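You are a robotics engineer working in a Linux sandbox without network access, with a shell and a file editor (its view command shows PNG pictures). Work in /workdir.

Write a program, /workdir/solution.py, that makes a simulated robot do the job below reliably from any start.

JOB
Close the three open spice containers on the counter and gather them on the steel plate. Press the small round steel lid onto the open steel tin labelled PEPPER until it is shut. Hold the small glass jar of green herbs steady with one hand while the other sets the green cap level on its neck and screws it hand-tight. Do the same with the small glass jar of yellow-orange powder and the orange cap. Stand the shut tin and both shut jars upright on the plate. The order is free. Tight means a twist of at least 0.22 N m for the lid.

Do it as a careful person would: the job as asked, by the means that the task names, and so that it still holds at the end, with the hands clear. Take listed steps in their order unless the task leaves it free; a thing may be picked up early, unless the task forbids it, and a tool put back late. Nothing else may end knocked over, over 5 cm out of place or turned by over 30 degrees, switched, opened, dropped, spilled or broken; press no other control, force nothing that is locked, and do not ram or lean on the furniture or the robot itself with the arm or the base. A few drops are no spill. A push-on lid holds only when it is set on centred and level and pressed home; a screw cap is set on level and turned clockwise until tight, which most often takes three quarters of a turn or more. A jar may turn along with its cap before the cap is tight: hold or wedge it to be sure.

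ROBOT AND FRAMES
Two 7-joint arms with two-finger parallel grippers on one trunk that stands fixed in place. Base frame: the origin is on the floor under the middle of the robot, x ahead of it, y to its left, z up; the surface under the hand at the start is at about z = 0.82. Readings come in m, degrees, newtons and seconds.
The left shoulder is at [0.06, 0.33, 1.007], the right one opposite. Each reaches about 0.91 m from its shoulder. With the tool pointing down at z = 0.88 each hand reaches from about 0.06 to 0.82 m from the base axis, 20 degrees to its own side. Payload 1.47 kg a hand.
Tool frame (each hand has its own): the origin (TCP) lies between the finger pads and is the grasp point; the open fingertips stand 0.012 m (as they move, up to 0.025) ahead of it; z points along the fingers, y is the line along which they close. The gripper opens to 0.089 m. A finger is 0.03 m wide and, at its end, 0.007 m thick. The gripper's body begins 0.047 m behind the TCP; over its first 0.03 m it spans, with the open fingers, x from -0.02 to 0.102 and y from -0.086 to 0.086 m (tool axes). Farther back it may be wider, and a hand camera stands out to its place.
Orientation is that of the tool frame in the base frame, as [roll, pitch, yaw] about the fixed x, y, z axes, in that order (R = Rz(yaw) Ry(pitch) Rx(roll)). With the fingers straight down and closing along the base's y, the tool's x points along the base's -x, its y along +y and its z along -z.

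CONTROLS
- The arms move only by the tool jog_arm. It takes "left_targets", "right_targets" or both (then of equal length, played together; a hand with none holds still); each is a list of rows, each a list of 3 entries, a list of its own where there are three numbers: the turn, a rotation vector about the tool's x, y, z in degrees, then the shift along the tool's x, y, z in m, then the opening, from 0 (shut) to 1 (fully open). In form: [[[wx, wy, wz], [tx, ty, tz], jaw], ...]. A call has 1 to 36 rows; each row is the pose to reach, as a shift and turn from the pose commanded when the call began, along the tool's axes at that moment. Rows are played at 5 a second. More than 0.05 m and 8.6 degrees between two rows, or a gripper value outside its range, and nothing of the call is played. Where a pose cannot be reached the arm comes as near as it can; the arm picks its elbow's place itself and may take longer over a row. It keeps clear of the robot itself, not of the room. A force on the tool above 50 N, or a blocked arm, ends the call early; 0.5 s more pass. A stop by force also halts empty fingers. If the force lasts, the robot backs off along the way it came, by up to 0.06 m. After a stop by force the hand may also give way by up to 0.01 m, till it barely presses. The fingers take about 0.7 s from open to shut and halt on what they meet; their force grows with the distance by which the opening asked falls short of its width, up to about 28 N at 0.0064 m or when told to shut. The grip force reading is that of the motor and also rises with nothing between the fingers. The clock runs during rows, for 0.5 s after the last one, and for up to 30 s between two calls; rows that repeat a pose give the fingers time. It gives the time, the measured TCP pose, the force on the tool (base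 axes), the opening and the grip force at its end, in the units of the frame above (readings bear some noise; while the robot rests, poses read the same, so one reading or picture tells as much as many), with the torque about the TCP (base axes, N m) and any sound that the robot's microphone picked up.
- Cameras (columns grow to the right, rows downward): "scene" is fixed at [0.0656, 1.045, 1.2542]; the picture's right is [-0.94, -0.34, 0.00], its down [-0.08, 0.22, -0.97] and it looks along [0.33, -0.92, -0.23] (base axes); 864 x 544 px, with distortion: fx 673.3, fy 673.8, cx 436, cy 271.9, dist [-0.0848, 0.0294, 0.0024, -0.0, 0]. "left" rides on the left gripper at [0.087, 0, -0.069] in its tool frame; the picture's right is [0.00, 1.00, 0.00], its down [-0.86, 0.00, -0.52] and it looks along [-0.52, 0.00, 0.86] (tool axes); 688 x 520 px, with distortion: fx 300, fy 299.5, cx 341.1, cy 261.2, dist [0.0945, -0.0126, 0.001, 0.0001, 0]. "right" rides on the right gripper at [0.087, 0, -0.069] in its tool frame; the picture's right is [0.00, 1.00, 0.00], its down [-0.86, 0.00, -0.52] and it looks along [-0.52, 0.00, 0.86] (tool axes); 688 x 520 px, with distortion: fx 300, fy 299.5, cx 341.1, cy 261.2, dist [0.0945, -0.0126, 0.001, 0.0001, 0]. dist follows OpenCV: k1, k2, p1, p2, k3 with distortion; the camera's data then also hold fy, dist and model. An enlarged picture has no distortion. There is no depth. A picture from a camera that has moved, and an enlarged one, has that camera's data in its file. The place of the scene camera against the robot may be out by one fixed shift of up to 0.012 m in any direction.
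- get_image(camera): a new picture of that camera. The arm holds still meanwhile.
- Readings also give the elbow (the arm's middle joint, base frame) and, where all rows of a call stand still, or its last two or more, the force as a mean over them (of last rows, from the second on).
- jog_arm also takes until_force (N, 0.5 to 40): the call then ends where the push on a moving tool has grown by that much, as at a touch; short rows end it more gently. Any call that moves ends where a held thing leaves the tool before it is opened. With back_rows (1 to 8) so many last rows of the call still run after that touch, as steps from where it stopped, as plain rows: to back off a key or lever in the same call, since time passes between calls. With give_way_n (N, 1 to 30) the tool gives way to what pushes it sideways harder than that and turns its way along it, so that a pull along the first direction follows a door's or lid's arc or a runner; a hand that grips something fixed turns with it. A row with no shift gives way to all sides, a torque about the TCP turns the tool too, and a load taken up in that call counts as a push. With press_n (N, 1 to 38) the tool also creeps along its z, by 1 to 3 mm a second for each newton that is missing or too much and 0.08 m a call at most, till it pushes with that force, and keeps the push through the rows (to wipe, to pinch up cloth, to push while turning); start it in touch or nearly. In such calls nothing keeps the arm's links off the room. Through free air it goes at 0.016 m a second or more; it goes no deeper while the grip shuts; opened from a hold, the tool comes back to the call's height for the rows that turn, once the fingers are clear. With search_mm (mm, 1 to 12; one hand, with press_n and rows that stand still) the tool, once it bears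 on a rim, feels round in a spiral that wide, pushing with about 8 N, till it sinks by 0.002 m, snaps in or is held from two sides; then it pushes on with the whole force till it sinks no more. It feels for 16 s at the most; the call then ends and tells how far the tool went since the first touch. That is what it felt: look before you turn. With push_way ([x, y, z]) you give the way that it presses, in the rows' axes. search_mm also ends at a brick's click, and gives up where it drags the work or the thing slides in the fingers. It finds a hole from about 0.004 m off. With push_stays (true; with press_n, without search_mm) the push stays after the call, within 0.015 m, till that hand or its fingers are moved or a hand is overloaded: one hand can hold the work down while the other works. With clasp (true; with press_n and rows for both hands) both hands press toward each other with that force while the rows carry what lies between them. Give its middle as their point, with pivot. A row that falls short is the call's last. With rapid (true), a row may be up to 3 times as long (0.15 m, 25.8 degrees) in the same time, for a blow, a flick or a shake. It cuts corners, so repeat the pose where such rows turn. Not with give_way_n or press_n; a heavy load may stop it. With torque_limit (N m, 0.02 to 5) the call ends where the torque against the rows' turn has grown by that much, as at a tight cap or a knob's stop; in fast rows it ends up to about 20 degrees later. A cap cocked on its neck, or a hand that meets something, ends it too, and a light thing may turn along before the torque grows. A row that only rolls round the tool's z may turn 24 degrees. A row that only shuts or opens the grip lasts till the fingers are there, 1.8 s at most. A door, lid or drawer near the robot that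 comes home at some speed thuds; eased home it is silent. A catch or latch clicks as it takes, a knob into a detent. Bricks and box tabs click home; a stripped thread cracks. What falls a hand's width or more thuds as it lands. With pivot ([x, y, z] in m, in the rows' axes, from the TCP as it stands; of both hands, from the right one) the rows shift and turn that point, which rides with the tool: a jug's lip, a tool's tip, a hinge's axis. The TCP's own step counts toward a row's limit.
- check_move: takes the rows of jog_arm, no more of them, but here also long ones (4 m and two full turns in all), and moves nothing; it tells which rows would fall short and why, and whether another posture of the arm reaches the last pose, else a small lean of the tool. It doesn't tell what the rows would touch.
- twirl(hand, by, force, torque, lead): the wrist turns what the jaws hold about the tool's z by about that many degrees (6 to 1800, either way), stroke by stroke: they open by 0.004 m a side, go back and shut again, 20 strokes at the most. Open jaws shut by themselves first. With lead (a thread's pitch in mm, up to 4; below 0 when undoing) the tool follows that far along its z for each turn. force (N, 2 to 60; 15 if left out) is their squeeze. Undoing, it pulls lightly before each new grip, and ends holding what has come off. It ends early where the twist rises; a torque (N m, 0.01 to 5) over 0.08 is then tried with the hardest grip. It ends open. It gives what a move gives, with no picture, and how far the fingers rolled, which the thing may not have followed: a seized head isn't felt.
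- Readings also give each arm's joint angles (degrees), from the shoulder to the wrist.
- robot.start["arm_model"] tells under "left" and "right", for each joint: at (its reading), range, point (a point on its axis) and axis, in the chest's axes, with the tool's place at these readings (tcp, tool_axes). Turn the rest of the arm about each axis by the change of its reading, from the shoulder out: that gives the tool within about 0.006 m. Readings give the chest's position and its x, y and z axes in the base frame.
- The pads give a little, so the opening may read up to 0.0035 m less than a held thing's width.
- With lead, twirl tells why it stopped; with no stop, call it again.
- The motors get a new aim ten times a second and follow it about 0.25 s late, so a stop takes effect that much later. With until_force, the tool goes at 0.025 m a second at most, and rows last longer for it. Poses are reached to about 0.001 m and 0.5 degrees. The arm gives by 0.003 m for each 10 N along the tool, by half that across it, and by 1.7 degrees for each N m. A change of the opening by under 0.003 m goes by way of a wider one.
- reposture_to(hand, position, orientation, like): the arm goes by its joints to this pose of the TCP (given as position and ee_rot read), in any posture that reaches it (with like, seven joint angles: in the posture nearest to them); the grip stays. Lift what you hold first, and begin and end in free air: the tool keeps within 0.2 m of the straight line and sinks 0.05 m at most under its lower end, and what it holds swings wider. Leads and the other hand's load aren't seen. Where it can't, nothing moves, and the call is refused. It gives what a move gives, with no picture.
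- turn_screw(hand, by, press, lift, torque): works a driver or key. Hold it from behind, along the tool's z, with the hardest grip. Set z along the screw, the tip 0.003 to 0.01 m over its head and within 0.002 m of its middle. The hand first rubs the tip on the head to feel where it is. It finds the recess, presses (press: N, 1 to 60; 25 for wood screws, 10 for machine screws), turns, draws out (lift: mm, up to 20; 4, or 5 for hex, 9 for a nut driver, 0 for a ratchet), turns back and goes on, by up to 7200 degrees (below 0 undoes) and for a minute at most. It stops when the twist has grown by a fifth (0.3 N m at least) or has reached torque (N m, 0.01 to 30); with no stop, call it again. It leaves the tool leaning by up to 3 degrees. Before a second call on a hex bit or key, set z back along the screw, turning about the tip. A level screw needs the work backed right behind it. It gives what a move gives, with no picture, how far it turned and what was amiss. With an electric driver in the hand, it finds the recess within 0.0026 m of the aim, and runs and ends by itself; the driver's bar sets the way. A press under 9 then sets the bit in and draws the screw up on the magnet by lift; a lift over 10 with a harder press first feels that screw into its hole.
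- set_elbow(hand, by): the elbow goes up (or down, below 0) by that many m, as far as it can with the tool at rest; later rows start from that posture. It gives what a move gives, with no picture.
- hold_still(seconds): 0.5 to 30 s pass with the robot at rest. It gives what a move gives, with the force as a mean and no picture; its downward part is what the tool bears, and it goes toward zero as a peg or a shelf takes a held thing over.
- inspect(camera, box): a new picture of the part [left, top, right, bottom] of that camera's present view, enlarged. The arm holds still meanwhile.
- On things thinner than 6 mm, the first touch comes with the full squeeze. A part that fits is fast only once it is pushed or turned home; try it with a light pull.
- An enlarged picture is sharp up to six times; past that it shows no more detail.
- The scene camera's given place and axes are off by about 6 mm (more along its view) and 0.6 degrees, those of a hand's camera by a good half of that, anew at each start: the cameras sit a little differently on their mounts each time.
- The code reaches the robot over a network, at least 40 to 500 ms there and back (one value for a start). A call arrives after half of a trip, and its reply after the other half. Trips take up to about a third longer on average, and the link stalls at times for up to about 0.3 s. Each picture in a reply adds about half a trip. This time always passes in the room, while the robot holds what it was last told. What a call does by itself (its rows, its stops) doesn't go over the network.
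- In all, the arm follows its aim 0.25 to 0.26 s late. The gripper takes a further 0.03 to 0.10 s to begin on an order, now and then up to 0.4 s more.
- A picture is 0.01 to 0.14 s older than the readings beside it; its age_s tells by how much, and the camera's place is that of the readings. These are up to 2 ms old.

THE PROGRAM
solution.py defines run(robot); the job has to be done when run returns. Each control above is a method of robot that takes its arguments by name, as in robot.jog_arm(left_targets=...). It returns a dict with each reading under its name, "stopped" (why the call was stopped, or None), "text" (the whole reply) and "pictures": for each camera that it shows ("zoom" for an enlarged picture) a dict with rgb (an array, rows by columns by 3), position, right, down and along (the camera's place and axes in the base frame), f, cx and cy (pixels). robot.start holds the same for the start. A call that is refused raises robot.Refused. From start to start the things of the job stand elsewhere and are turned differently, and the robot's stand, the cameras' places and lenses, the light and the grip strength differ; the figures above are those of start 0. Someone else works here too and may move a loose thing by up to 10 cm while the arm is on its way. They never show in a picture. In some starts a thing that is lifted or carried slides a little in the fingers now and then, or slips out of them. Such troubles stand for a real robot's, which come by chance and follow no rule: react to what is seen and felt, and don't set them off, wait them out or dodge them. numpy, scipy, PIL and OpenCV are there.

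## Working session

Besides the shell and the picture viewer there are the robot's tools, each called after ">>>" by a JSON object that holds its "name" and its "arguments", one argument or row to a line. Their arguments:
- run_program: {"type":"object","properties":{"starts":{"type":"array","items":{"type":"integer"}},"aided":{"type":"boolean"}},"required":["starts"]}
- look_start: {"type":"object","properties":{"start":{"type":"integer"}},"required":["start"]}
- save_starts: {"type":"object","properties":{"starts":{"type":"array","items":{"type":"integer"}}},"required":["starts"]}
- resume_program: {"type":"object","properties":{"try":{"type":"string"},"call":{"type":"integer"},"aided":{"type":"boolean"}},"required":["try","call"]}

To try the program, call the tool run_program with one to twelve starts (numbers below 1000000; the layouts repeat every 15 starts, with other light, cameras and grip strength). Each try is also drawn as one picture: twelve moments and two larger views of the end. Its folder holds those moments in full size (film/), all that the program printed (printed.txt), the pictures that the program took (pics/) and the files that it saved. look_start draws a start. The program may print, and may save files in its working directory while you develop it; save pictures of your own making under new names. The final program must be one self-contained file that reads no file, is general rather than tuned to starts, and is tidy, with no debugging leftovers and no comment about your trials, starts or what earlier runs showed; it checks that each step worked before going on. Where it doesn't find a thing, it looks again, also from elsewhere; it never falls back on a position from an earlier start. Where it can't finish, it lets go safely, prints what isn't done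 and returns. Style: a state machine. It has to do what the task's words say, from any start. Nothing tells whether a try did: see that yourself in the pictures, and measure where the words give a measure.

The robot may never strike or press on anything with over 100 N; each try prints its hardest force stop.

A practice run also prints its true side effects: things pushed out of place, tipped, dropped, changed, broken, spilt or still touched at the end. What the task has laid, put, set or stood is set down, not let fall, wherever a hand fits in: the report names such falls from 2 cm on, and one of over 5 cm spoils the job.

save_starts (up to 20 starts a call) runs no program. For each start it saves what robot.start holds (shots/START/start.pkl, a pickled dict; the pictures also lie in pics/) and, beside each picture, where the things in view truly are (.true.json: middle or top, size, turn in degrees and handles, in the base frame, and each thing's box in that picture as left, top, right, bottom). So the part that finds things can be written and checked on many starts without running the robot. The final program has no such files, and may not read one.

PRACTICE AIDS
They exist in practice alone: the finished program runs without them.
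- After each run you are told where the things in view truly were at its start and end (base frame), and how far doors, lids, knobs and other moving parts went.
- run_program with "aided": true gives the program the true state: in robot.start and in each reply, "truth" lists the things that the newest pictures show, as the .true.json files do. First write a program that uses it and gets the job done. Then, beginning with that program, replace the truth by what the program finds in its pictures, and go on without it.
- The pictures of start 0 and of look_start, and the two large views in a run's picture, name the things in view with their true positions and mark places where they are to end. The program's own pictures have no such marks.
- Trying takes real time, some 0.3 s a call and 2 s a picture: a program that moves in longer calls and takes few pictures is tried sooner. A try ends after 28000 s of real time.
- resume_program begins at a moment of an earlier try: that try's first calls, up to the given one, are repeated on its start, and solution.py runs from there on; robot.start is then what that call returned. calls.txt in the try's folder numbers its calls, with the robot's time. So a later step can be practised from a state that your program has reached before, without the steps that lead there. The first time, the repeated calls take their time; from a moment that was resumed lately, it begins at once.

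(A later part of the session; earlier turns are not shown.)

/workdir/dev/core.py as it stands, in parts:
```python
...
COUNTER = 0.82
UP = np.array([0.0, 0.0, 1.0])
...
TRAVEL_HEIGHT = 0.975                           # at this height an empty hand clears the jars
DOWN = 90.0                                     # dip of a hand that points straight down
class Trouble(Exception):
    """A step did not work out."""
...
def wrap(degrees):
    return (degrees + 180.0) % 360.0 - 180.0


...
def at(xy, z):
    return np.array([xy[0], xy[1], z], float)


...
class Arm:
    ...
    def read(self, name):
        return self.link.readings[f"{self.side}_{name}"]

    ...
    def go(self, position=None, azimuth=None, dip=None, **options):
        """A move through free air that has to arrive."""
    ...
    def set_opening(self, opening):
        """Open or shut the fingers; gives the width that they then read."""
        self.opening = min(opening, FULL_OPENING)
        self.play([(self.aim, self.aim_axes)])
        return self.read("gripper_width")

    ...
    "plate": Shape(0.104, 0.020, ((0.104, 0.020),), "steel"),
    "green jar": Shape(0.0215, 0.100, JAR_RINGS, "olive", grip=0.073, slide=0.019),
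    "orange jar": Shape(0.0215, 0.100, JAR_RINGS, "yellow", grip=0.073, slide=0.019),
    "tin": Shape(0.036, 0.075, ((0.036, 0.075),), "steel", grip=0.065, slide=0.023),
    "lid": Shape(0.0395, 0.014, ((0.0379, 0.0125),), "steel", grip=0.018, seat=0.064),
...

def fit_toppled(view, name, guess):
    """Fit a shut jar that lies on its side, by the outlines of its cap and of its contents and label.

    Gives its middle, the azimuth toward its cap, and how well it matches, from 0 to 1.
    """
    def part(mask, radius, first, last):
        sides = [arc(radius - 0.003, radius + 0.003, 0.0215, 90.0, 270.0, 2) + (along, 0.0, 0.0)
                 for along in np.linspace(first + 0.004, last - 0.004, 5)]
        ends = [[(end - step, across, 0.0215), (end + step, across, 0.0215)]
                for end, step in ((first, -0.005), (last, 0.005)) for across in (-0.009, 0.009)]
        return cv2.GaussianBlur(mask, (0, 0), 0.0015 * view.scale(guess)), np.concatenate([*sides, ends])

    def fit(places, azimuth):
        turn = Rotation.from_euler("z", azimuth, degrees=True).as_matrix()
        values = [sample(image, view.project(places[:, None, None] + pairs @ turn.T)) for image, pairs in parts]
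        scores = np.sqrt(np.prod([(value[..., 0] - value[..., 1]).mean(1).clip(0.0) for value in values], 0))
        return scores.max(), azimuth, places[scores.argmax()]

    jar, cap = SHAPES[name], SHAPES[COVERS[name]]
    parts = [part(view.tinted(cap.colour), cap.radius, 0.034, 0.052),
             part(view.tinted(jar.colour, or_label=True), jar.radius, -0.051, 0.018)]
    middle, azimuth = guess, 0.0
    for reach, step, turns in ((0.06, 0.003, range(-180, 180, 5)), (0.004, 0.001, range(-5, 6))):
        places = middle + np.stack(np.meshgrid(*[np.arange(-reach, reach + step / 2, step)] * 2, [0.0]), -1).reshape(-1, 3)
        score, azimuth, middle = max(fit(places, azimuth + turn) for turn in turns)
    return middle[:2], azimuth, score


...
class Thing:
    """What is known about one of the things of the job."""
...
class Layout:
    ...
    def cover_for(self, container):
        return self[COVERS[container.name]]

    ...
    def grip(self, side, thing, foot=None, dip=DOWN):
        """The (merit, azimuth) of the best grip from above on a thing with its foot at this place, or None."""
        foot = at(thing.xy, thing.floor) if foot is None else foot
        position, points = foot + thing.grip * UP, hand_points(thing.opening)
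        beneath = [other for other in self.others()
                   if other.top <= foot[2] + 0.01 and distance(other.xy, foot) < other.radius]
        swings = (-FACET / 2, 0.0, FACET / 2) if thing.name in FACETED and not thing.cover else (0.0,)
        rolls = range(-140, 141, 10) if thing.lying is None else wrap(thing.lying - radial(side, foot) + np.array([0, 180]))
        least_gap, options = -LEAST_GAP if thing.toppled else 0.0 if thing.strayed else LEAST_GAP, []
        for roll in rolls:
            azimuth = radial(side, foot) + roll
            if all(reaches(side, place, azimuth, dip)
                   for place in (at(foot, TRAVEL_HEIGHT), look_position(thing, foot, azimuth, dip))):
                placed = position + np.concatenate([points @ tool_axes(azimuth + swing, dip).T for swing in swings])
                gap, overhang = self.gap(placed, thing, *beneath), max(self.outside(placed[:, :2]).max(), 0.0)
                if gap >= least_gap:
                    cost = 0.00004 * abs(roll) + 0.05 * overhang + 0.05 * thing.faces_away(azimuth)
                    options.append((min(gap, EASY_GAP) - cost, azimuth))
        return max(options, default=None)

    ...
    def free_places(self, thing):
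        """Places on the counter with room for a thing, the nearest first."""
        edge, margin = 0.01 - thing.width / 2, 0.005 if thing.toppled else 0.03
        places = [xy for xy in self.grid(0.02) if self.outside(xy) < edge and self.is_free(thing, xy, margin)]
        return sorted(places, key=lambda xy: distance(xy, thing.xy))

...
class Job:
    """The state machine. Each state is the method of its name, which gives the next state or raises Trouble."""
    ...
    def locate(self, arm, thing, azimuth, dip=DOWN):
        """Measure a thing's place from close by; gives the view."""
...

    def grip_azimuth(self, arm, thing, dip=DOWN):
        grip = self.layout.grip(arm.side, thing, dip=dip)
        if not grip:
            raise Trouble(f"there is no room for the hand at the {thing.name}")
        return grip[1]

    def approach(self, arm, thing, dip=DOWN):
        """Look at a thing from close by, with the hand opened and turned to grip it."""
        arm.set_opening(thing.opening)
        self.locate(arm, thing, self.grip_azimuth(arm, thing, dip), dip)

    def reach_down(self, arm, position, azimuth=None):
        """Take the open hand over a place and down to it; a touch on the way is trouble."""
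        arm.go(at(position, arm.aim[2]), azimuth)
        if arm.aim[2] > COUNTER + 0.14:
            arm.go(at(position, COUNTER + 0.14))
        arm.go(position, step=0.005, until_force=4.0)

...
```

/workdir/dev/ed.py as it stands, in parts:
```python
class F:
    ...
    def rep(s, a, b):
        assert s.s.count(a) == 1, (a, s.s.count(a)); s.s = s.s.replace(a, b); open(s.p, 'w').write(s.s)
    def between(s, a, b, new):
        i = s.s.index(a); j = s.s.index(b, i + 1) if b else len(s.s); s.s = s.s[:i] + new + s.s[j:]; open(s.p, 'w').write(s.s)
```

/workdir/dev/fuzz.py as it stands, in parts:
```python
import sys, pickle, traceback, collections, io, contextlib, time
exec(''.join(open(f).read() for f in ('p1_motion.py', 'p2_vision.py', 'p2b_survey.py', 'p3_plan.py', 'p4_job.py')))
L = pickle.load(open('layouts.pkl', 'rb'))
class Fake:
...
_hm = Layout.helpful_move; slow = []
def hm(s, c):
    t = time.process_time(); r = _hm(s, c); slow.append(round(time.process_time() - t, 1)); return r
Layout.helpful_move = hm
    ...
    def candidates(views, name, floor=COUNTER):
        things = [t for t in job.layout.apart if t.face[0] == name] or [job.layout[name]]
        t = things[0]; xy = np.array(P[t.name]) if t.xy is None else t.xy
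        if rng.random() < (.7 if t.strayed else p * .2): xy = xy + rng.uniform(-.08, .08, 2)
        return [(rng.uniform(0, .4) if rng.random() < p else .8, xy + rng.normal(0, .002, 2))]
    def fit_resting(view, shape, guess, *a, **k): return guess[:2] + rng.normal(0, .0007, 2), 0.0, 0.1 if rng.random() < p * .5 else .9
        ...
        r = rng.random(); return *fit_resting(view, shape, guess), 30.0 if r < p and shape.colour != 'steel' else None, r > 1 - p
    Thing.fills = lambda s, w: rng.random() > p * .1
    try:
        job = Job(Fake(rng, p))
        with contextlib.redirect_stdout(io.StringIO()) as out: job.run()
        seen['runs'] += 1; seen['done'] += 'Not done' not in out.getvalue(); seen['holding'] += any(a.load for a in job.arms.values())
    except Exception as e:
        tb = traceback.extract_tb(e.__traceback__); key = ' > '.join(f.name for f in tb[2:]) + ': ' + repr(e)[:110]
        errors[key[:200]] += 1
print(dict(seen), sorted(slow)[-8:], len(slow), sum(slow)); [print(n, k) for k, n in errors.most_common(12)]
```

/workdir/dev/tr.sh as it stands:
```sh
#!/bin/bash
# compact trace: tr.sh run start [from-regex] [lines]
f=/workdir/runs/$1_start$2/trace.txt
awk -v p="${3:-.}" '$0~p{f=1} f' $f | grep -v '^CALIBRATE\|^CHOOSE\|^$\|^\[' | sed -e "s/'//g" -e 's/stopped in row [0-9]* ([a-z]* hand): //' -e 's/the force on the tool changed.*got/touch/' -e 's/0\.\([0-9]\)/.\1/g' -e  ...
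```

```bash
cd /workdir/dev; ./tr.sh 036 106 'SLIP orange' 45 170 | grep -v '^RECOVER\|^SURVEY'
```

```text
  ** SLIP o jar at [.5387 .0741 .932 ] w .0429 -> .0004 call 431
  TROUBLE the o jar has slipped call 432 {left: ([.36, .5, 1.1501], .0885), right: ([.5508, .1079, .9335], .0004)}
   identify {plate: [.589, .139], g jar: [.628, .106, .824], o jar: [.58, .129, .824], tin: [.589, .175, .824]} True
MAKE_ROOM call 445 t 669.4 o jar
   measure call 450 l g jar/g cap xy [.6268 .1095] moved 3.4 rise -7.7 shown 1.00  ERR [-.2  .5] z .874 tilt 0 yaw 48.0
   way g jar l dip 90 az -42>-54 lifts 39 39 39 0 (.0s)
     call 464 l [.576, -.0187, .8922] F [-.4, 1.1, .0] w .0429 touch 
GATHER call 468 t 714.3 o jar
   measure call 472 l plate/plate xy [.5889 .1401] moved 1.5 rise 1.4 shown 1.00  ERR [-1.1  .1] z .83 tilt 0 yaw -9.0
   measure call 472 l tin/lid xy [.5933 .1811] moved 7.9 rise -3.2 shown .82  ERR [-.7  .1] z .861 tilt 0 yaw 43.0
   measure call 472 l o jar/o cap xy [.5827 .1312] moved 3.6 rise -3.0 shown .56  ERR [ 9.7 14.2] z .876 tilt 21 yaw 135.0
   measure call 475 l o jar/o cap xy [.5819 .1307] moved 1.0 rise -6.3 shown .93  ERR [ 8.9 13.7] z .876 tilt 21 yaw 135.0
   way o jar l dip 90 az -101>-51 lifts 101 0 0 (.0s)
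     call 480 l [.582, .1318, .9931] F [.1, -.4, .0] w .0 the held thing left the tool 
  TROUBLE the o jar has slipped out of the fingers call 480 {left: ([.582, .1318, .9931], .0), right: ([.36, -.5003, 1.15], .0887)}
   identify {plate: [.588, .138], g jar: [.575, -.024], o jar: [.575, .126, .824], tin: [.593, .181, .824]} True
GATHER call 493 t 747.6 o jar
   measure call 497 l plate/plate xy [.5887 .1399] moved 2.2 rise .9 shown 1.00  ERR [-1.3 -.1] z .83 tilt 0 yaw -9.0
   measure call 497 l tin/lid xy [.5929 .1808] moved .5 rise -3.6 shown .94  ERR [-1.1 -.2] z .861 tilt 0 yaw 43.0
   measure call 497 l o jar/o cap xy [.5734 .1225] moved 3.4 rise -8.6 shown .81  ERR [-.6 -.5] z .874 tilt 0 yaw 12.0
   measure call 500 l o jar/o cap xy [.5735 .1224] moved .1 rise -6.3 shown 1.00  ERR [-.5 -.6] z .874 tilt 0 yaw 12.0
   way o jar l dip 90 az 68>-51 lifts 0 51 51 51 0 (.0s)
   place check plate 2/.48 204/.31 75/.28
     call 519 l [.6247, .1096, .8966] F [-.5, -.1, -.5] w .0425 touch 
   identify {plate: [.588, .139], g jar: [.576, -.024], o jar: [.625, .112, .824], tin: [.593, .181, .824]} True
GATHER call 529 t 801.8 g jar
   measure call 533 l plate/plate xy [.5886 .14  ] moved 1.4 rise 1.1 shown 1.00  ERR [-1.4 -0. ] z .83 tilt 0 yaw -9.0
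   measure call 533 l tin/lid xy [.5928 .1809] moved .2 rise -3.2 shown .92  ERR [-1.2 -.1] z .861 tilt 0 yaw 43.0
   measure call 533 l o jar/o cap xy [.6249 .1085] moved 3.9 rise -9.0 shown .80  ERR [-1.1  .5] z .874 tilt 0 yaw 1.0
   measure call 538 r g jar/g cap xy [ .5752 -.0197] moved 4.1 rise -6.7 shown 1.00  ERR [-.8 -.7] z .87 tilt 0 yaw 35.0
   way g jar r dip 90 az 61>42 lifts 0 39 39 39 (.0s)
   place check plate 1/.48 103/.27 180/.24
     call 553 r [.5511, .106, .8971] F [.0, .1, .4] w .0422 touch 
   identify {plate: [.588, .139], g jar: [.552, .103, .824], o jar: [.624, .108, .824], tin: [.593, .181, .824]} True
REVIEW call 562 t 853.6 
   measure call 566 l plate/plate xy [.5888 .1402] moved 2.0 rise 1.2 shown 1.00  ERR [-1.2  .2] z .83 tilt 0 yaw -9.0
   measure call 566 l tin/lid xy [.5931 .1811] moved .4 rise -2.9 shown .94  ERR [-.9  .1] z .861 tilt 0 yaw 43.0
   measure call 566 l g jar/g cap xy [.5515 .1074] moved 4.6 rise -7.6 shown 1.00  ERR [-.5  .4] z .874 tilt 0 yaw 21.0
   measure call 566 l o jar/o cap xy [.6249 .1088] moved 1.1 rise -8.1 shown .79  ERR [-1.1  .8] z .874 tilt 0 yaw 1.0
```

```bash
cd /workdir/dev; export PYTHONPATH=$PYTHONPATH:/workdir/dev; python - <<'EOF'
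from ed import F
f = F('p4_job.py')
f.rep('''        arm.go(at(position, arm.aim[2]), azimuth)
        if arm.aim[2] > COUNTER + 0.14:
''', '''        arm.go(at(position, min(arm.aim[2], TRAVEL_HEIGHT)), azimuth)
        if arm.aim[2] > COUNTER + 0.14:
''')
f.rep('''        foot = at(thing.xy, thing.floor)
        self.reach_down(arm, foot + thing.grip * UP, None if thing.lying is None else self.grip_azimuth(arm, thing))
''', '''        foot, askew = at(thing.xy, thing.floor), 0.0 if thing.lying is None else wrap(2 * (thing.lying - arm.azimuth)) / 2
        self.reach_down(arm, foot + thing.grip * UP, arm.azimuth + askew)
''')
f.between('''    def grip_azimuth(self''', '''    def reach_down(''', '''    def approach(self, arm, thing, dip=DOWN):
        """Look at a thing from close by, with the hand opened and turned to grip it."""
        grip = self.layout.grip(arm.side, thing, dip=dip)
        if not grip:
            raise Trouble(f"there is no room for the hand at the {thing.name}")
        arm.set_opening(thing.opening)
        self.locate(arm, thing, grip[1], dip)

''')
f = F('p2_vision.py')
f.s = f.s.replace('slide=0.019', 'slide=0.024'); f.rep('slide=0.023', 'slide=0.024')
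s = open('fuzz.py').read()
if 'fit_toppled' not in s:
    s = s.replace("    Thing.fills =", "    def fit_toppled(view, name, guess): return guess[:2] + rng.normal(0, .002, 2), rng.uniform(-180, 180), .1 if rng.random() < p else .8\n    Thing.fills =")
    s = s.replace("return [(rng.uniform(0, .4) if rng.random() < p else .8,", "return [(rng.uniform(0, .4) if rng.random() < p else rng.uniform(.7, .9),")
    open('fuzz.py', 'w').write(s)
EOF
grep -n grip_azimuth p*.py hooks.py x5_head.py; ./build.sh final; awk 'length>126' core.py; nproc; (python fuzz.py 0 200 > /tmp/f1.txt &); python t_plan.py | awk '/^[0-9]/{printf "\n%s ", $0} /MOVE|stuck/{printf "| %s", $0}'; echo; sleep 190; cat /tmp/f1.txt
```

```text
1571 ../solution.py
2

0 True 0.9 
1 True 0.9 
2 True 4.8 |      MOVE orange jar r90 0.10+-0.00 [0 0 0]
3 True 0.7 
4 True 0.8 
5 True 2.6 |      MOVE orange jar r90 0.06+0.00 [0 0]
6 True 0.8 
7 True 0.7 
8 True 2.1 |      MOVE orange jar r90 0.05+-0.00 [0 0]
9 True 0.8 
10 True 0.7 
11 True 1.9 |      MOVE orange jar r90 0.05+0.00 [0]
12 True 1.1 |      MOVE green jar r90 0.01+0.00 [0]
13 True 0.8 
14 True 0.7 
```

```bash
sleep 20; cat /tmp/f1.txt
```

```text
{'survey': 99, 'calibrate': 95, 'choose': 112, 'turn_over': 3, 'gauge': 13, 'fetch': 32, 'recover': 93, 'set_lid': 4, 'press': 4, 'gather': 31, 'make_room': 39, 'sight': 23, 'hold': 7, 'set_cap': 5, 'screw': 6, 'runs': 4, 'done': 0, 'holding': 0, 'review': 1} [9.7, 10.5, 10.7, 11.2, 12.2, 12.5, 12.7, 17.6] 39 206.79999999999998
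```

```bash
cd /workdir/dev; python - <<'EOF'
s = open('fuzz.py').read()
s = s.replace("    t = time.process_time(); r = _hm(s, c); slow.append(round(time.process_time() - t, 1)); return r",
"""    if len(sys.argv) > 3 and not c.toppled:
        fp = s.free_places(c)
        return (c, fp[rng.integers(len(fp))]) if fp and rng.random() < .8 else (None, None)
    t = time.process_time(); r = _hm(s, c); slow.append(round(time.process_time() - t, 1)); return r""")
s = s.replace("        job = Job(Fake(rng, p))\n", """        job = Job(Fake(rng, p))
        if len(sys.argv) > 3 and seed % 2:
            for c in job.containers: c.cover, c.shut = job.layout.cover_for(c), True
            for n in P: job.layout[n].xy = np.array(P[n])
            job.layout['green jar'].lying = rng.uniform(-180, 180); job.layout['orange jar'].misses = [np.zeros(2)]
            for a in job.arms.values(): a.mount = np.zeros(3)
""")
open('fuzz.py', 'w').write(s)
EOF
(python fuzz.py 1000 150 fast > /tmp/f1.txt 2>&1 &); python fuzz.py 2000 150 fast; sleep 15; cat /tmp/f1.txt
```

```text
{'survey': 933, 'calibrate': 917, 'choose': 996, 'gauge': 70, 'fetch': 151, 'set_lid': 18, 'press': 17, 'gather': 453, 'recover': 829, 'sight': 85, 'hold': 32, 'set_cap': 28, 'screw': 25, 'take_off': 4, 'make_room': 238, 'review': 22, 'runs': 39, 'done': 5, 'holding': 0, 'find_toppled': 108, 'turn_over': 112} [] 0 0
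{'survey': 924, 'calibrate': 908, 'choose': 977, 'gauge': 55, 'fetch': 132, 'recover': 842, 'set_lid': 19, 'press': 19, 'gather': 507, 'sight': 88, 'hold': 31, 'set_cap': 21, 'screw': 22, 'review': 15, 'runs': 37, 'done': 4, 'holding': 0, 'find_toppled': 99, 'turn_over': 100, 'make_room': 205, 'take_off': 2} [0.0, 0.1, 0.1, 0.3, 0.6, 0.6] 6 1.7
```

```bash
cd /workdir; wc -l solution.py; sed -n 1,420p solution.py
```

```text
1571 solution.py
"""Close the pepper tin and the two spice jars, and stand all three on the steel plate."""
import math
from dataclasses import dataclass, replace
from enum import Enum, auto
from itertools import groupby

import cv2
import numpy as np
from scipy.optimize import least_squares
from scipy.spatial import ConvexHull
from scipy.spatial.transform import Rotation

COUNTER = 0.82
UP = np.array([0.0, 0.0, 1.0])
SHOULDER = {"left": np.array([0.06, 0.33, 1.007]), "right": np.array([0.06, -0.33, 1.007])}
OUTWARD = {"left": 1.0, "right": -1.0}
FULL_OPENING, EMPTY = 0.089, 0.01               # of the fingers; narrower than EMPTY they hold nothing
TRAVEL_HEIGHT = 0.975                           # at this height an empty hand clears the jars
DOWN = 90.0                                     # dip of a hand that points straight down


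class Trouble(Exception):
    """A step did not work out."""


# ---------------------------------------------------------------- geometry

def wrap(degrees):
    return (degrees + 180.0) % 360.0 - 180.0


def heading(degrees):
    return np.array([math.cos(math.radians(degrees)), math.sin(math.radians(degrees))])


def bearing(vector):
    return math.degrees(math.atan2(vector[1], vector[0]))


def at(xy, z):
    return np.array([xy[0], xy[1], z], float)


def distance(a, b):
    return math.hypot(a[0] - b[0], a[1] - b[1])


def tool_axes(azimuth, dip):
    """Axes of a hand whose fingers point `dip` degrees below the horizon toward `azimuth`.

    The fingers close level. The camera is on top, or toward the azimuth if they point straight down.
    """
    ahead, sin, cos = at(heading(azimuth), 0.0), math.sin(math.radians(dip)), math.cos(math.radians(dip))
    x, z = sin * ahead + cos * UP, cos * ahead - sin * UP
    return np.column_stack([x, np.cross(z, x), z])


def radial(side, xy):
    """Azimuth from a shoulder to a place."""
    return bearing(np.asarray(xy)[:2] - SHOULDER[side][:2])


def tip_length(opening):
    """How far the fingertips stand ahead of the TCP; the fingers swing on links."""
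    return math.sqrt(0.0547 ** 2 - (opening / 2 - 0.0095) ** 2) - 0.030


def reaches(side, position, azimuth, dip=DOWN):
    """Whether a hand that points about down gets to this pose with some reach and wrist roll to spare."""
    wrist = position - 0.247 * tool_axes(azimuth, dip)[:, 2] - SHOULDER[side]
    out = math.hypot(wrist[0], wrist[1]) - 0.076
    roll = abs(wrap(azimuth - radial(side, position)))
    return out > 0.15 and math.hypot(out, wrist[2]) < 0.632 and roll <= (150.0 if dip == DOWN else 60.0)


def upright_posture(side, xy):
    """Rough joint angles, elbow up, of an arm whose hand points down."""
    return [-OUTWARD[side] * radial(side, xy), -22.0, 0.0, 110.0, 0.0, 80.0, 0.0]


def level_posture(xy):
    """Rough joint angles, elbow up, of the left arm when its hand lies level and points to the right."""
    stretch = distance(xy, SHOULDER["left"]) - 0.55
    return [-radial("left", xy) - 22.0, 18.0 + 120.0 * stretch, 0.0, 128.0 - 200.0 * stretch, 110.0, 72.0, -155.0]


# ---------------------------------------------------------------- arms

class Link:
    """The robot and its latest readings."""

    def __init__(self, robot):
        self.robot = robot
        self.readings = robot.start

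    def call(self, control, **arguments):
        try:
            reply = getattr(self.robot, control)(**arguments)
        except self.robot.Refused as refusal:
            raise Trouble(f"{control} was refused: {refusal}") from refusal
        if "left_position" in reply:
            self.readings = reply
        return reply

    def heard(self, sound):
        """Whether the last move made this sound."""
        return sound in self.readings["text"]


class Arm:
    """One arm, moved by poses in the base frame: position, azimuth and dip."""

    def __init__(self, link, side):
        self.link, self.side = link, side
        self.opening = FULL_OPENING
        self.mount = None                       # how far its camera sits off its given place, in tool axes
        self.load = None                        # the thing that it carries
        self.load_foot = None                   # the middle of that thing's foot, in tool axes
        self.resync()

    def read(self, name):
        return self.link.readings[f"{self.side}_{name}"]

    @property
    def position(self):
        return np.array(self.read("position"))

    @property
    def axes(self):
        return Rotation.from_euler("xyz", self.read("ee_rot"), degrees=True).as_matrix()

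    @property
    def load_place(self):
        return self.position + self.axes @ self.load_foot

    def resync(self):
        """Take the measured pose for the commanded one."""
        self.aim, self.aim_axes = self.position, self.axes
        self.azimuth = bearing(self.aim_axes[:, 1]) + 90.0
        fingers = self.aim_axes[:, 2]
        self.dip = math.degrees(math.atan2(-fingers[2], fingers[:2] @ heading(self.azimuth)))

    def play(self, poses, **options):
        """Play (position, axes) poses as the rows of one call."""
        rows = [[Rotation.from_matrix(self.aim_axes.T @ axes).as_rotvec(degrees=True).tolist(),
                 (self.aim_axes.T @ (position - self.aim)).tolist(),
                 self.opening / FULL_OPENING] for position, axes in poses]
        return self.link.call("jog_arm", **{f"{self.side}_targets": rows}, **options)

    def unwound(self, position, azimuth):
        """The value of this azimuth that the wrist gets to without running into its stop."""
        roll = OUTWARD[self.side] * self.read("joint angles")[6]
        now = roll + wrap(self.azimuth - radial(self.side, self.aim) - roll)
        swing = wrap(radial(self.side, position) - radial(self.side, self.aim))
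        return self.azimuth + swing + wrap(azimuth - radial(self.side, position)) - now

    def move(self, position=None, azimuth=None, dip=None, step=0.04, turn=8.0, rest=0, **options):
        """Go straight to a pose. Gives the reply; a stop ends the move where it is."""
        position = self.aim if position is None else np.array(position, float)
        dip = self.dip if dip is None else dip
        if azimuth is None or azimuth == self.azimuth:
            azimuth = self.azimuth
        elif dip > 45.0:
            azimuth = self.unwound(position, azimuth)
        else:
            azimuth = self.azimuth + wrap(azimuth - self.azimuth)
        first = np.array([*self.aim, self.azimuth, self.dip])
        change = np.array([*position, azimuth, dip]) - first
        count = max(1, math.ceil(np.linalg.norm(change[:3]) / step), math.ceil(math.hypot(*change[3:]) / turn))
        way = [first + change * min(1.0, k / count) for k in range(1, count + rest + 1)]
        calls = max(math.ceil(len(way) / 36), math.ceil(abs(change[3]) / 160.0), 1)
        for part in np.array_split(way, calls):
            poses = [(row[:3], tool_axes(*row[3:])) for row in part]
            origin, reply = self.aim, self.play(poses, **options)
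            (self.aim, self.aim_axes), (self.azimuth, self.dip) = poses[-1], part[-1][3:]
            if reply["stopped"]:
                line = self.aim - origin
                if "row's line" in reply["stopped"] and line.any() and not change[3:].any():
                    self.aim = origin + line * ((self.position - origin) @ line) / (line @ line)
                else:
                    self.resync()
                if "left the tool" not in reply["stopped"]:
                    break
                if self.load:
                    raise Trouble(f"the {self.load.name} has slipped out of the fingers")
                return self.move(position, azimuth, dip, step, turn, rest, **options)
        return reply

    def near_aim(self, metres, degrees):
        turn = Rotation.from_matrix(self.aim_axes.T @ self.axes).magnitude()
        return np.linalg.norm(self.position - self.aim) < metres and math.degrees(turn) < degrees

    def go(self, position=None, azimuth=None, dip=None, **options):
        """A move through free air that has to arrive."""
        position = self.aim if position is None else position
        azimuth, dip = self.azimuth if azimuth is None else azimuth, self.dip if dip is None else dip
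        for _ in range(3):
            stopped = self.move(position, azimuth, dip, **options)["stopped"]
            if stopped:
                raise Trouble(f"the {self.side} hand was {stopped}")
            if not self.near_aim(0.0025, 1.0):
                self.move(rest=1)
            if self.near_aim(0.0025, 1.0):
                return
            self.resync()
        raise Trouble(f"the {self.side} hand falls short of its goal")

    def rise(self):
        if self.aim[2] < TRAVEL_HEIGHT - 0.005:
            self.go(at(self.aim, TRAVEL_HEIGHT), step=0.03)

    def fly(self, position, azimuth, dip=DOWN):
        """Go to a pose by way of a height that clears everything on the counter."""
        self.rise()
        if position[2] < TRAVEL_HEIGHT - 0.005:
            self.go(at(position, TRAVEL_HEIGHT), azimuth, dip)
        self.go(position, azimuth, dip, rest=1)

    def lower(self, z, force=4.0, step=0.004):
        """Go down to a height or to the first touch; tells whether it touched."""
        return bool(self.move(at(self.aim, z), step=step, until_force=force)["stopped"])

    def set_opening(self, opening):
        """Open or shut the fingers; gives the width that they then read."""
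        self.opening = min(opening, FULL_OPENING)
        self.play([(self.aim, self.aim_axes)])
        return self.read("gripper_width")

    def repose(self, position, azimuth, dip, like):
        """Change to another posture by the joints, in free air."""
        angles = Rotation.from_matrix(tool_axes(azimuth, dip)).as_euler("xyz", degrees=True)
        reply = self.link.call("reposture_to", hand=self.side, position=list(map(float, position)),
                               orientation=angles.tolist(), like=list(map(float, like)))
        self.resync()
        if reply["stopped"] or np.linalg.norm(self.position - position) > 0.01:
            raise Trouble(f"the {self.side} arm did not get into its posture")


# ---------------------------------------------------------------- what the things look like

@dataclass(frozen=True)
class Shape:
    """A round thing. Heights count from its foot."""
    radius: float
    height: float
    rings: tuple                                # the (radius, height) rings that make its outline
    colour: str
    grip: float = 0.0                           # height of the TCP when it is gripped from above
    slide: float = 0.014                        # how far it may slide down in that grip unnoticed
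    seat: float = 0.0                           # of a cover: its foot's height on the container


CAP_RINGS = ((0.0195, 0.001), (0.0195, 0.016))
JAR_RINGS = ((0.0213, 0.004), (0.0217, 0.070), (0.0173, 0.098))
SHAPES = {
    "plate": Shape(0.104, 0.020, ((0.104, 0.020),), "steel"),
    "green jar": Shape(0.0215, 0.100, JAR_RINGS, "olive", grip=0.073, slide=0.024),
    "orange jar": Shape(0.0215, 0.100, JAR_RINGS, "yellow", grip=0.073, slide=0.024),
    "tin": Shape(0.036, 0.075, ((0.036, 0.075),), "steel", grip=0.065, slide=0.024),
    "lid": Shape(0.0395, 0.014, ((0.0379, 0.0125),), "steel", grip=0.018, seat=0.064),
    "green cap": Shape(0.0195, 0.018, CAP_RINGS, "green", grip=0.027, seat=0.086),
    "orange cap": Shape(0.0195, 0.018, CAP_RINGS, "orange", grip=0.027, seat=0.086),
}
LID_FACE = replace(SHAPES["lid"], rings=((0.0355, 0.014),), colour="smooth")      # tells the lid from the plate under it
COVERS = {"tin": "lid", "green jar": "green cap", "orange jar": "orange cap"}
HUES = {"green": (98.0, 155.0, 0.22), "olive": (56.0, 92.0, 0.22),              # first and last hue, and least saturation
        "orange": (14.0, 46.0, 0.34), "yellow": (31.0, 56.0, 0.50)}
FACETED, FACET = ("tin", "lid"), 30.0           # these have twelve flat sides, and fit together only side to side


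def ramp(values, low, high):
    return np.clip((values - low) / (high - low), 0.0, 1.0)


def arc(inner, outer, z, first=0.0, last=345.0, count=24):
    """Pairs of level points on either side of a ring's edge."""
    angles = np.radians(np.linspace(first, last, count))
    rays = np.column_stack([np.cos(angles), np.sin(angles), np.zeros(count)])
    return np.stack([inner * rays + z * UP, outer * rays + z * UP], 1)


def sample(image, pixels):
    """The image's values at these (column, row) places, 0 outside of it."""
    flat = pixels.reshape(-1, 2).astype(np.float32)
    padded = np.resize(flat, (math.ceil(len(flat) / 1024), 1024, 2))
    values = cv2.remap(image, padded, None, cv2.INTER_LINEAR)
    return values.reshape(-1, *image.shape[2:])[:len(flat)].reshape(*pixels.shape[:-1], *image.shape[2:])


class View:
    """A picture and its camera, which sits off its given place by `shift`."""

    def __init__(self, picture, shift=0.0):
        self.rgb = picture["rgb"].astype(np.float32)
        self.axes = np.column_stack([picture["right"], picture["down"], picture["along"]])
        self.origin = np.array(picture["position"]) + shift
        self.focal = np.array([picture["f"], picture.get("fy", picture["f"])])
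        self.centre = np.array([picture["cx"], picture["cy"]])
        self.k1, self.k2 = picture.get("dist", (0.0, 0.0))[:2]

    def project(self, points):
        local = (points - self.origin) @ self.axes
        flat = local[..., :2] / np.maximum(local[..., 2:], 1e-3)
        spread = np.minimum((flat ** 2).sum(-1, keepdims=True), 3.0)
        return flat * (1 + self.k1 * spread + self.k2 * spread ** 2) * self.focal + self.centre

    def scale(self, point):
        """Pixels to the metre at this point."""
        return self.focal[0] / max((point - self.origin) @ self.axes[:, 2], 0.01)

    def signal(self, colour):
        """An image that is high on a thing of this colour and falls at its outline."""
        red, green, blue = np.moveaxis(self.rgb, -1, 0)
        if colour == "steel":
            return np.log(self.rgb.mean(-1) + 20.0)
        if colour == "smooth":
            return ramp(cv2.morphologyEx(self.rgb.mean(-1), cv2.MORPH_GRADIENT, np.ones((3, 3))), 35.0, 6.0)
        tint = {"green": green - red, "olive": green - blue, "orange": red - blue, "yellow": red - blue}[colour]
        return 2.0 * tint / (self.rgb.max(-1) + 60.0)

    def tinted(self, colour, or_label=False):
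        """An image that is 1 where the picture has this colour, or else is white as a label, and 0 elsewhere."""
        hue, saturation, value = np.moveaxis(cv2.cvtColor(self.rgb / 255.0, cv2.COLOR_RGB2HSV), -1, 0)
        first, last, least = HUES[colour]
        tint = (ramp(hue, first - 4, first + 4) * ramp(hue, last + 4, last - 4)
                * ramp(saturation, least - 0.08, least + 0.08) * ramp(value, 0.15, 0.3))
        return np.maximum(tint, ramp(value, 0.5, 0.7) * ramp(saturation, 0.35, 0.25)) if or_label else tint

    def plain(self):
        """An image that is 1 where the picture is bright and not yellowish, as on the lid's face, and 0 elsewhere."""
        value = self.rgb.max(-1) + 1.0
        return ramp(value, 70.0, 120.0) * ramp((self.rgb[..., 1] - self.rgb[..., 2]) / value, 0.16, 0.09)


def outline(view, shape, foot, axes, count=96):
    """Points on a thing's outline as this view sees it, counted from its foot, and the outward normals in the picture."""
    angles = np.linspace(0, 2 * np.pi, count, endpoint=False)
    points = np.concatenate([np.column_stack([r * np.cos(angles), r * np.sin(angles), np.full(count, z)])
                             for r, z in shape.rings]) @ axes.T
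    pixels = view.project(foot + points)
    hull = ConvexHull(pixels).vertices
    hull = np.append(hull, hull[0])
    along = np.append(0.0, np.cumsum(np.linalg.norm(np.diff(pixels[hull], axis=0), axis=1)))
    even = np.linspace(0, along[-1], count, endpoint=False)
    points = np.column_stack([np.interp(even, along, points[hull, k]) for k in range(3)])
    pixels = view.project(foot + points)
    tangents = np.roll(pixels, -1, 0) - np.roll(pixels, 1, 0)
    normals = np.column_stack([tangents[:, 1], -tangents[:, 0]])
    return points, normals / np.linalg.norm(normals, axis=1, keepdims=True)


def edge_slopes(image, blur):
    smooth = cv2.GaussianBlur(image, (0, 0), blur)
    return np.dstack([cv2.Sobel(smooth, cv2.CV_32F, 1, 0), cv2.Sobel(smooth, cv2.CV_32F, 0, 1)]) * (blur * 2.5 / 8)


def find_edges(slopes, pixels, normals, span):
    """For each outline point, the place of the steepest fall within `span` pixels along its normal, and that fall."""
    steps = np.linspace(-span, span, 41)
    places = pixels[:, None] + steps[:, None] * normals[:, None]
    falls = -(sample(slopes, places) * normals[:, None]).sum(-1)
    best, rows = falls.argmax(1), np.arange(len(pixels))
    return places[rows, best], np.where((best > 0) & (best < 40), falls[rows, best], 0.0)


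def fit_resting(view, shape, guess, axes=np.eye(3), on_jar=False, reach=0.02):
    """Fit a thing's outline with its foot's middle within reach of `guess`. Of a cap on a jar, the jar's side is left out.

    Gives its foot's place, how much higher than the guess its size makes it seem, and the share of its outline that shows.
    """
    middle = np.mean([z for _, z in shape.rings]) * axes[:, 2]
    image, scale = view.signal(shape.colour), view.scale(guess + shape.height * axes[:, 2])
    downward = view.project(guess - 0.05 * UP) - view.project(guess)

    def free_outline(foot):
        points, normals = outline(view, shape, foot, axes)
        free = normals @ downward < (0.2 if on_jar else 2.0) * np.linalg.norm(downward)
        return points[free], normals[free]

    points, normals = free_outline(guess)
    shifts = np.stack(np.meshgrid(*[np.arange(-reach, reach + 0.0005, 0.001)] * 2, [0.0]), -1).reshape(-1, 3)
    coarse = edge_slopes(image, max(1.0, 0.0007 * scale))
    falls = -(sample(coarse, view.project(guess + shifts[:, None] + points)) * normals).sum(-1)
    foot = guess + shifts[np.clip(falls, 0.0, 0.4).mean(1).argmax()]
    fine = edge_slopes(image, max(0.8, 0.0002 * scale))
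    for span in (0.003, 0.002, 0.0012):
        points, normals = free_outline(foot)
        edges, falls = find_edges(fine, view.project(foot + points), normals, max(span * scale, 2.0))
        weights = np.clip(falls / 0.3, 0.0, 1.0)

        def misfit(place):
            return ((view.project(place + points) - edges) * normals).sum(1) / scale

        foot = least_squares(lambda place: np.append(weights * misfit(place), 0.02 * (place[2] - guess[2])),
                             foot, loss="cauchy", f_scale=0.0003, x_scale=0.001).x
    shown = (falls > 0.15) & (np.abs(misfit(foot)) < max(0.0008, 1.0 / scale))
    sight, rise = foot + middle - view.origin, foot[2] - guess[2]
    return (foot - sight * rise / sight[2])[:2], rise, shown.mean()


def groove_depth(view, shape, foot):
    """How much darker a cover's upper face is just inside its rim than to either side, as it is on an upturned one."""
    radius, height = shape.rings[-1]
    rays = np.linspace(*arc(0.6 * radius, 0.98 * radius, height, last=350.0, count=36).swapaxes(0, 1), 30, axis=1)
    values = sample(cv2.GaussianBlur(view.signal("steel"), (0, 0), 1.0), view.project(foot + rays))
    inside, outside = np.maximum.accumulate(values, 1), np.maximum.accumulate(values[:, ::-1], 1)[:, ::-1]
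    return np.median((np.minimum(inside, outside) - values).max(1))


def fit_cover(view, shape, guess):
    """Fit a loose cover.

    Gives what fit_resting gives, the azimuth of its axis if it lies on its side, and whether it is upturned.
    """
    def on_side(azimuth):
        axes = tool_axes(azimuth, 0.0)
        half = axes[:, 2] * shape.height / 2
        drum = replace(shape, rings=((shape.radius, -0.0005), (shape.radius, shape.height + 0.0005)))
        xy, rise, shown = fit_resting(view, drum, guess + shape.radius * UP - half, axes)
        return xy + half[:2], rise, shown, azimuth, False
```

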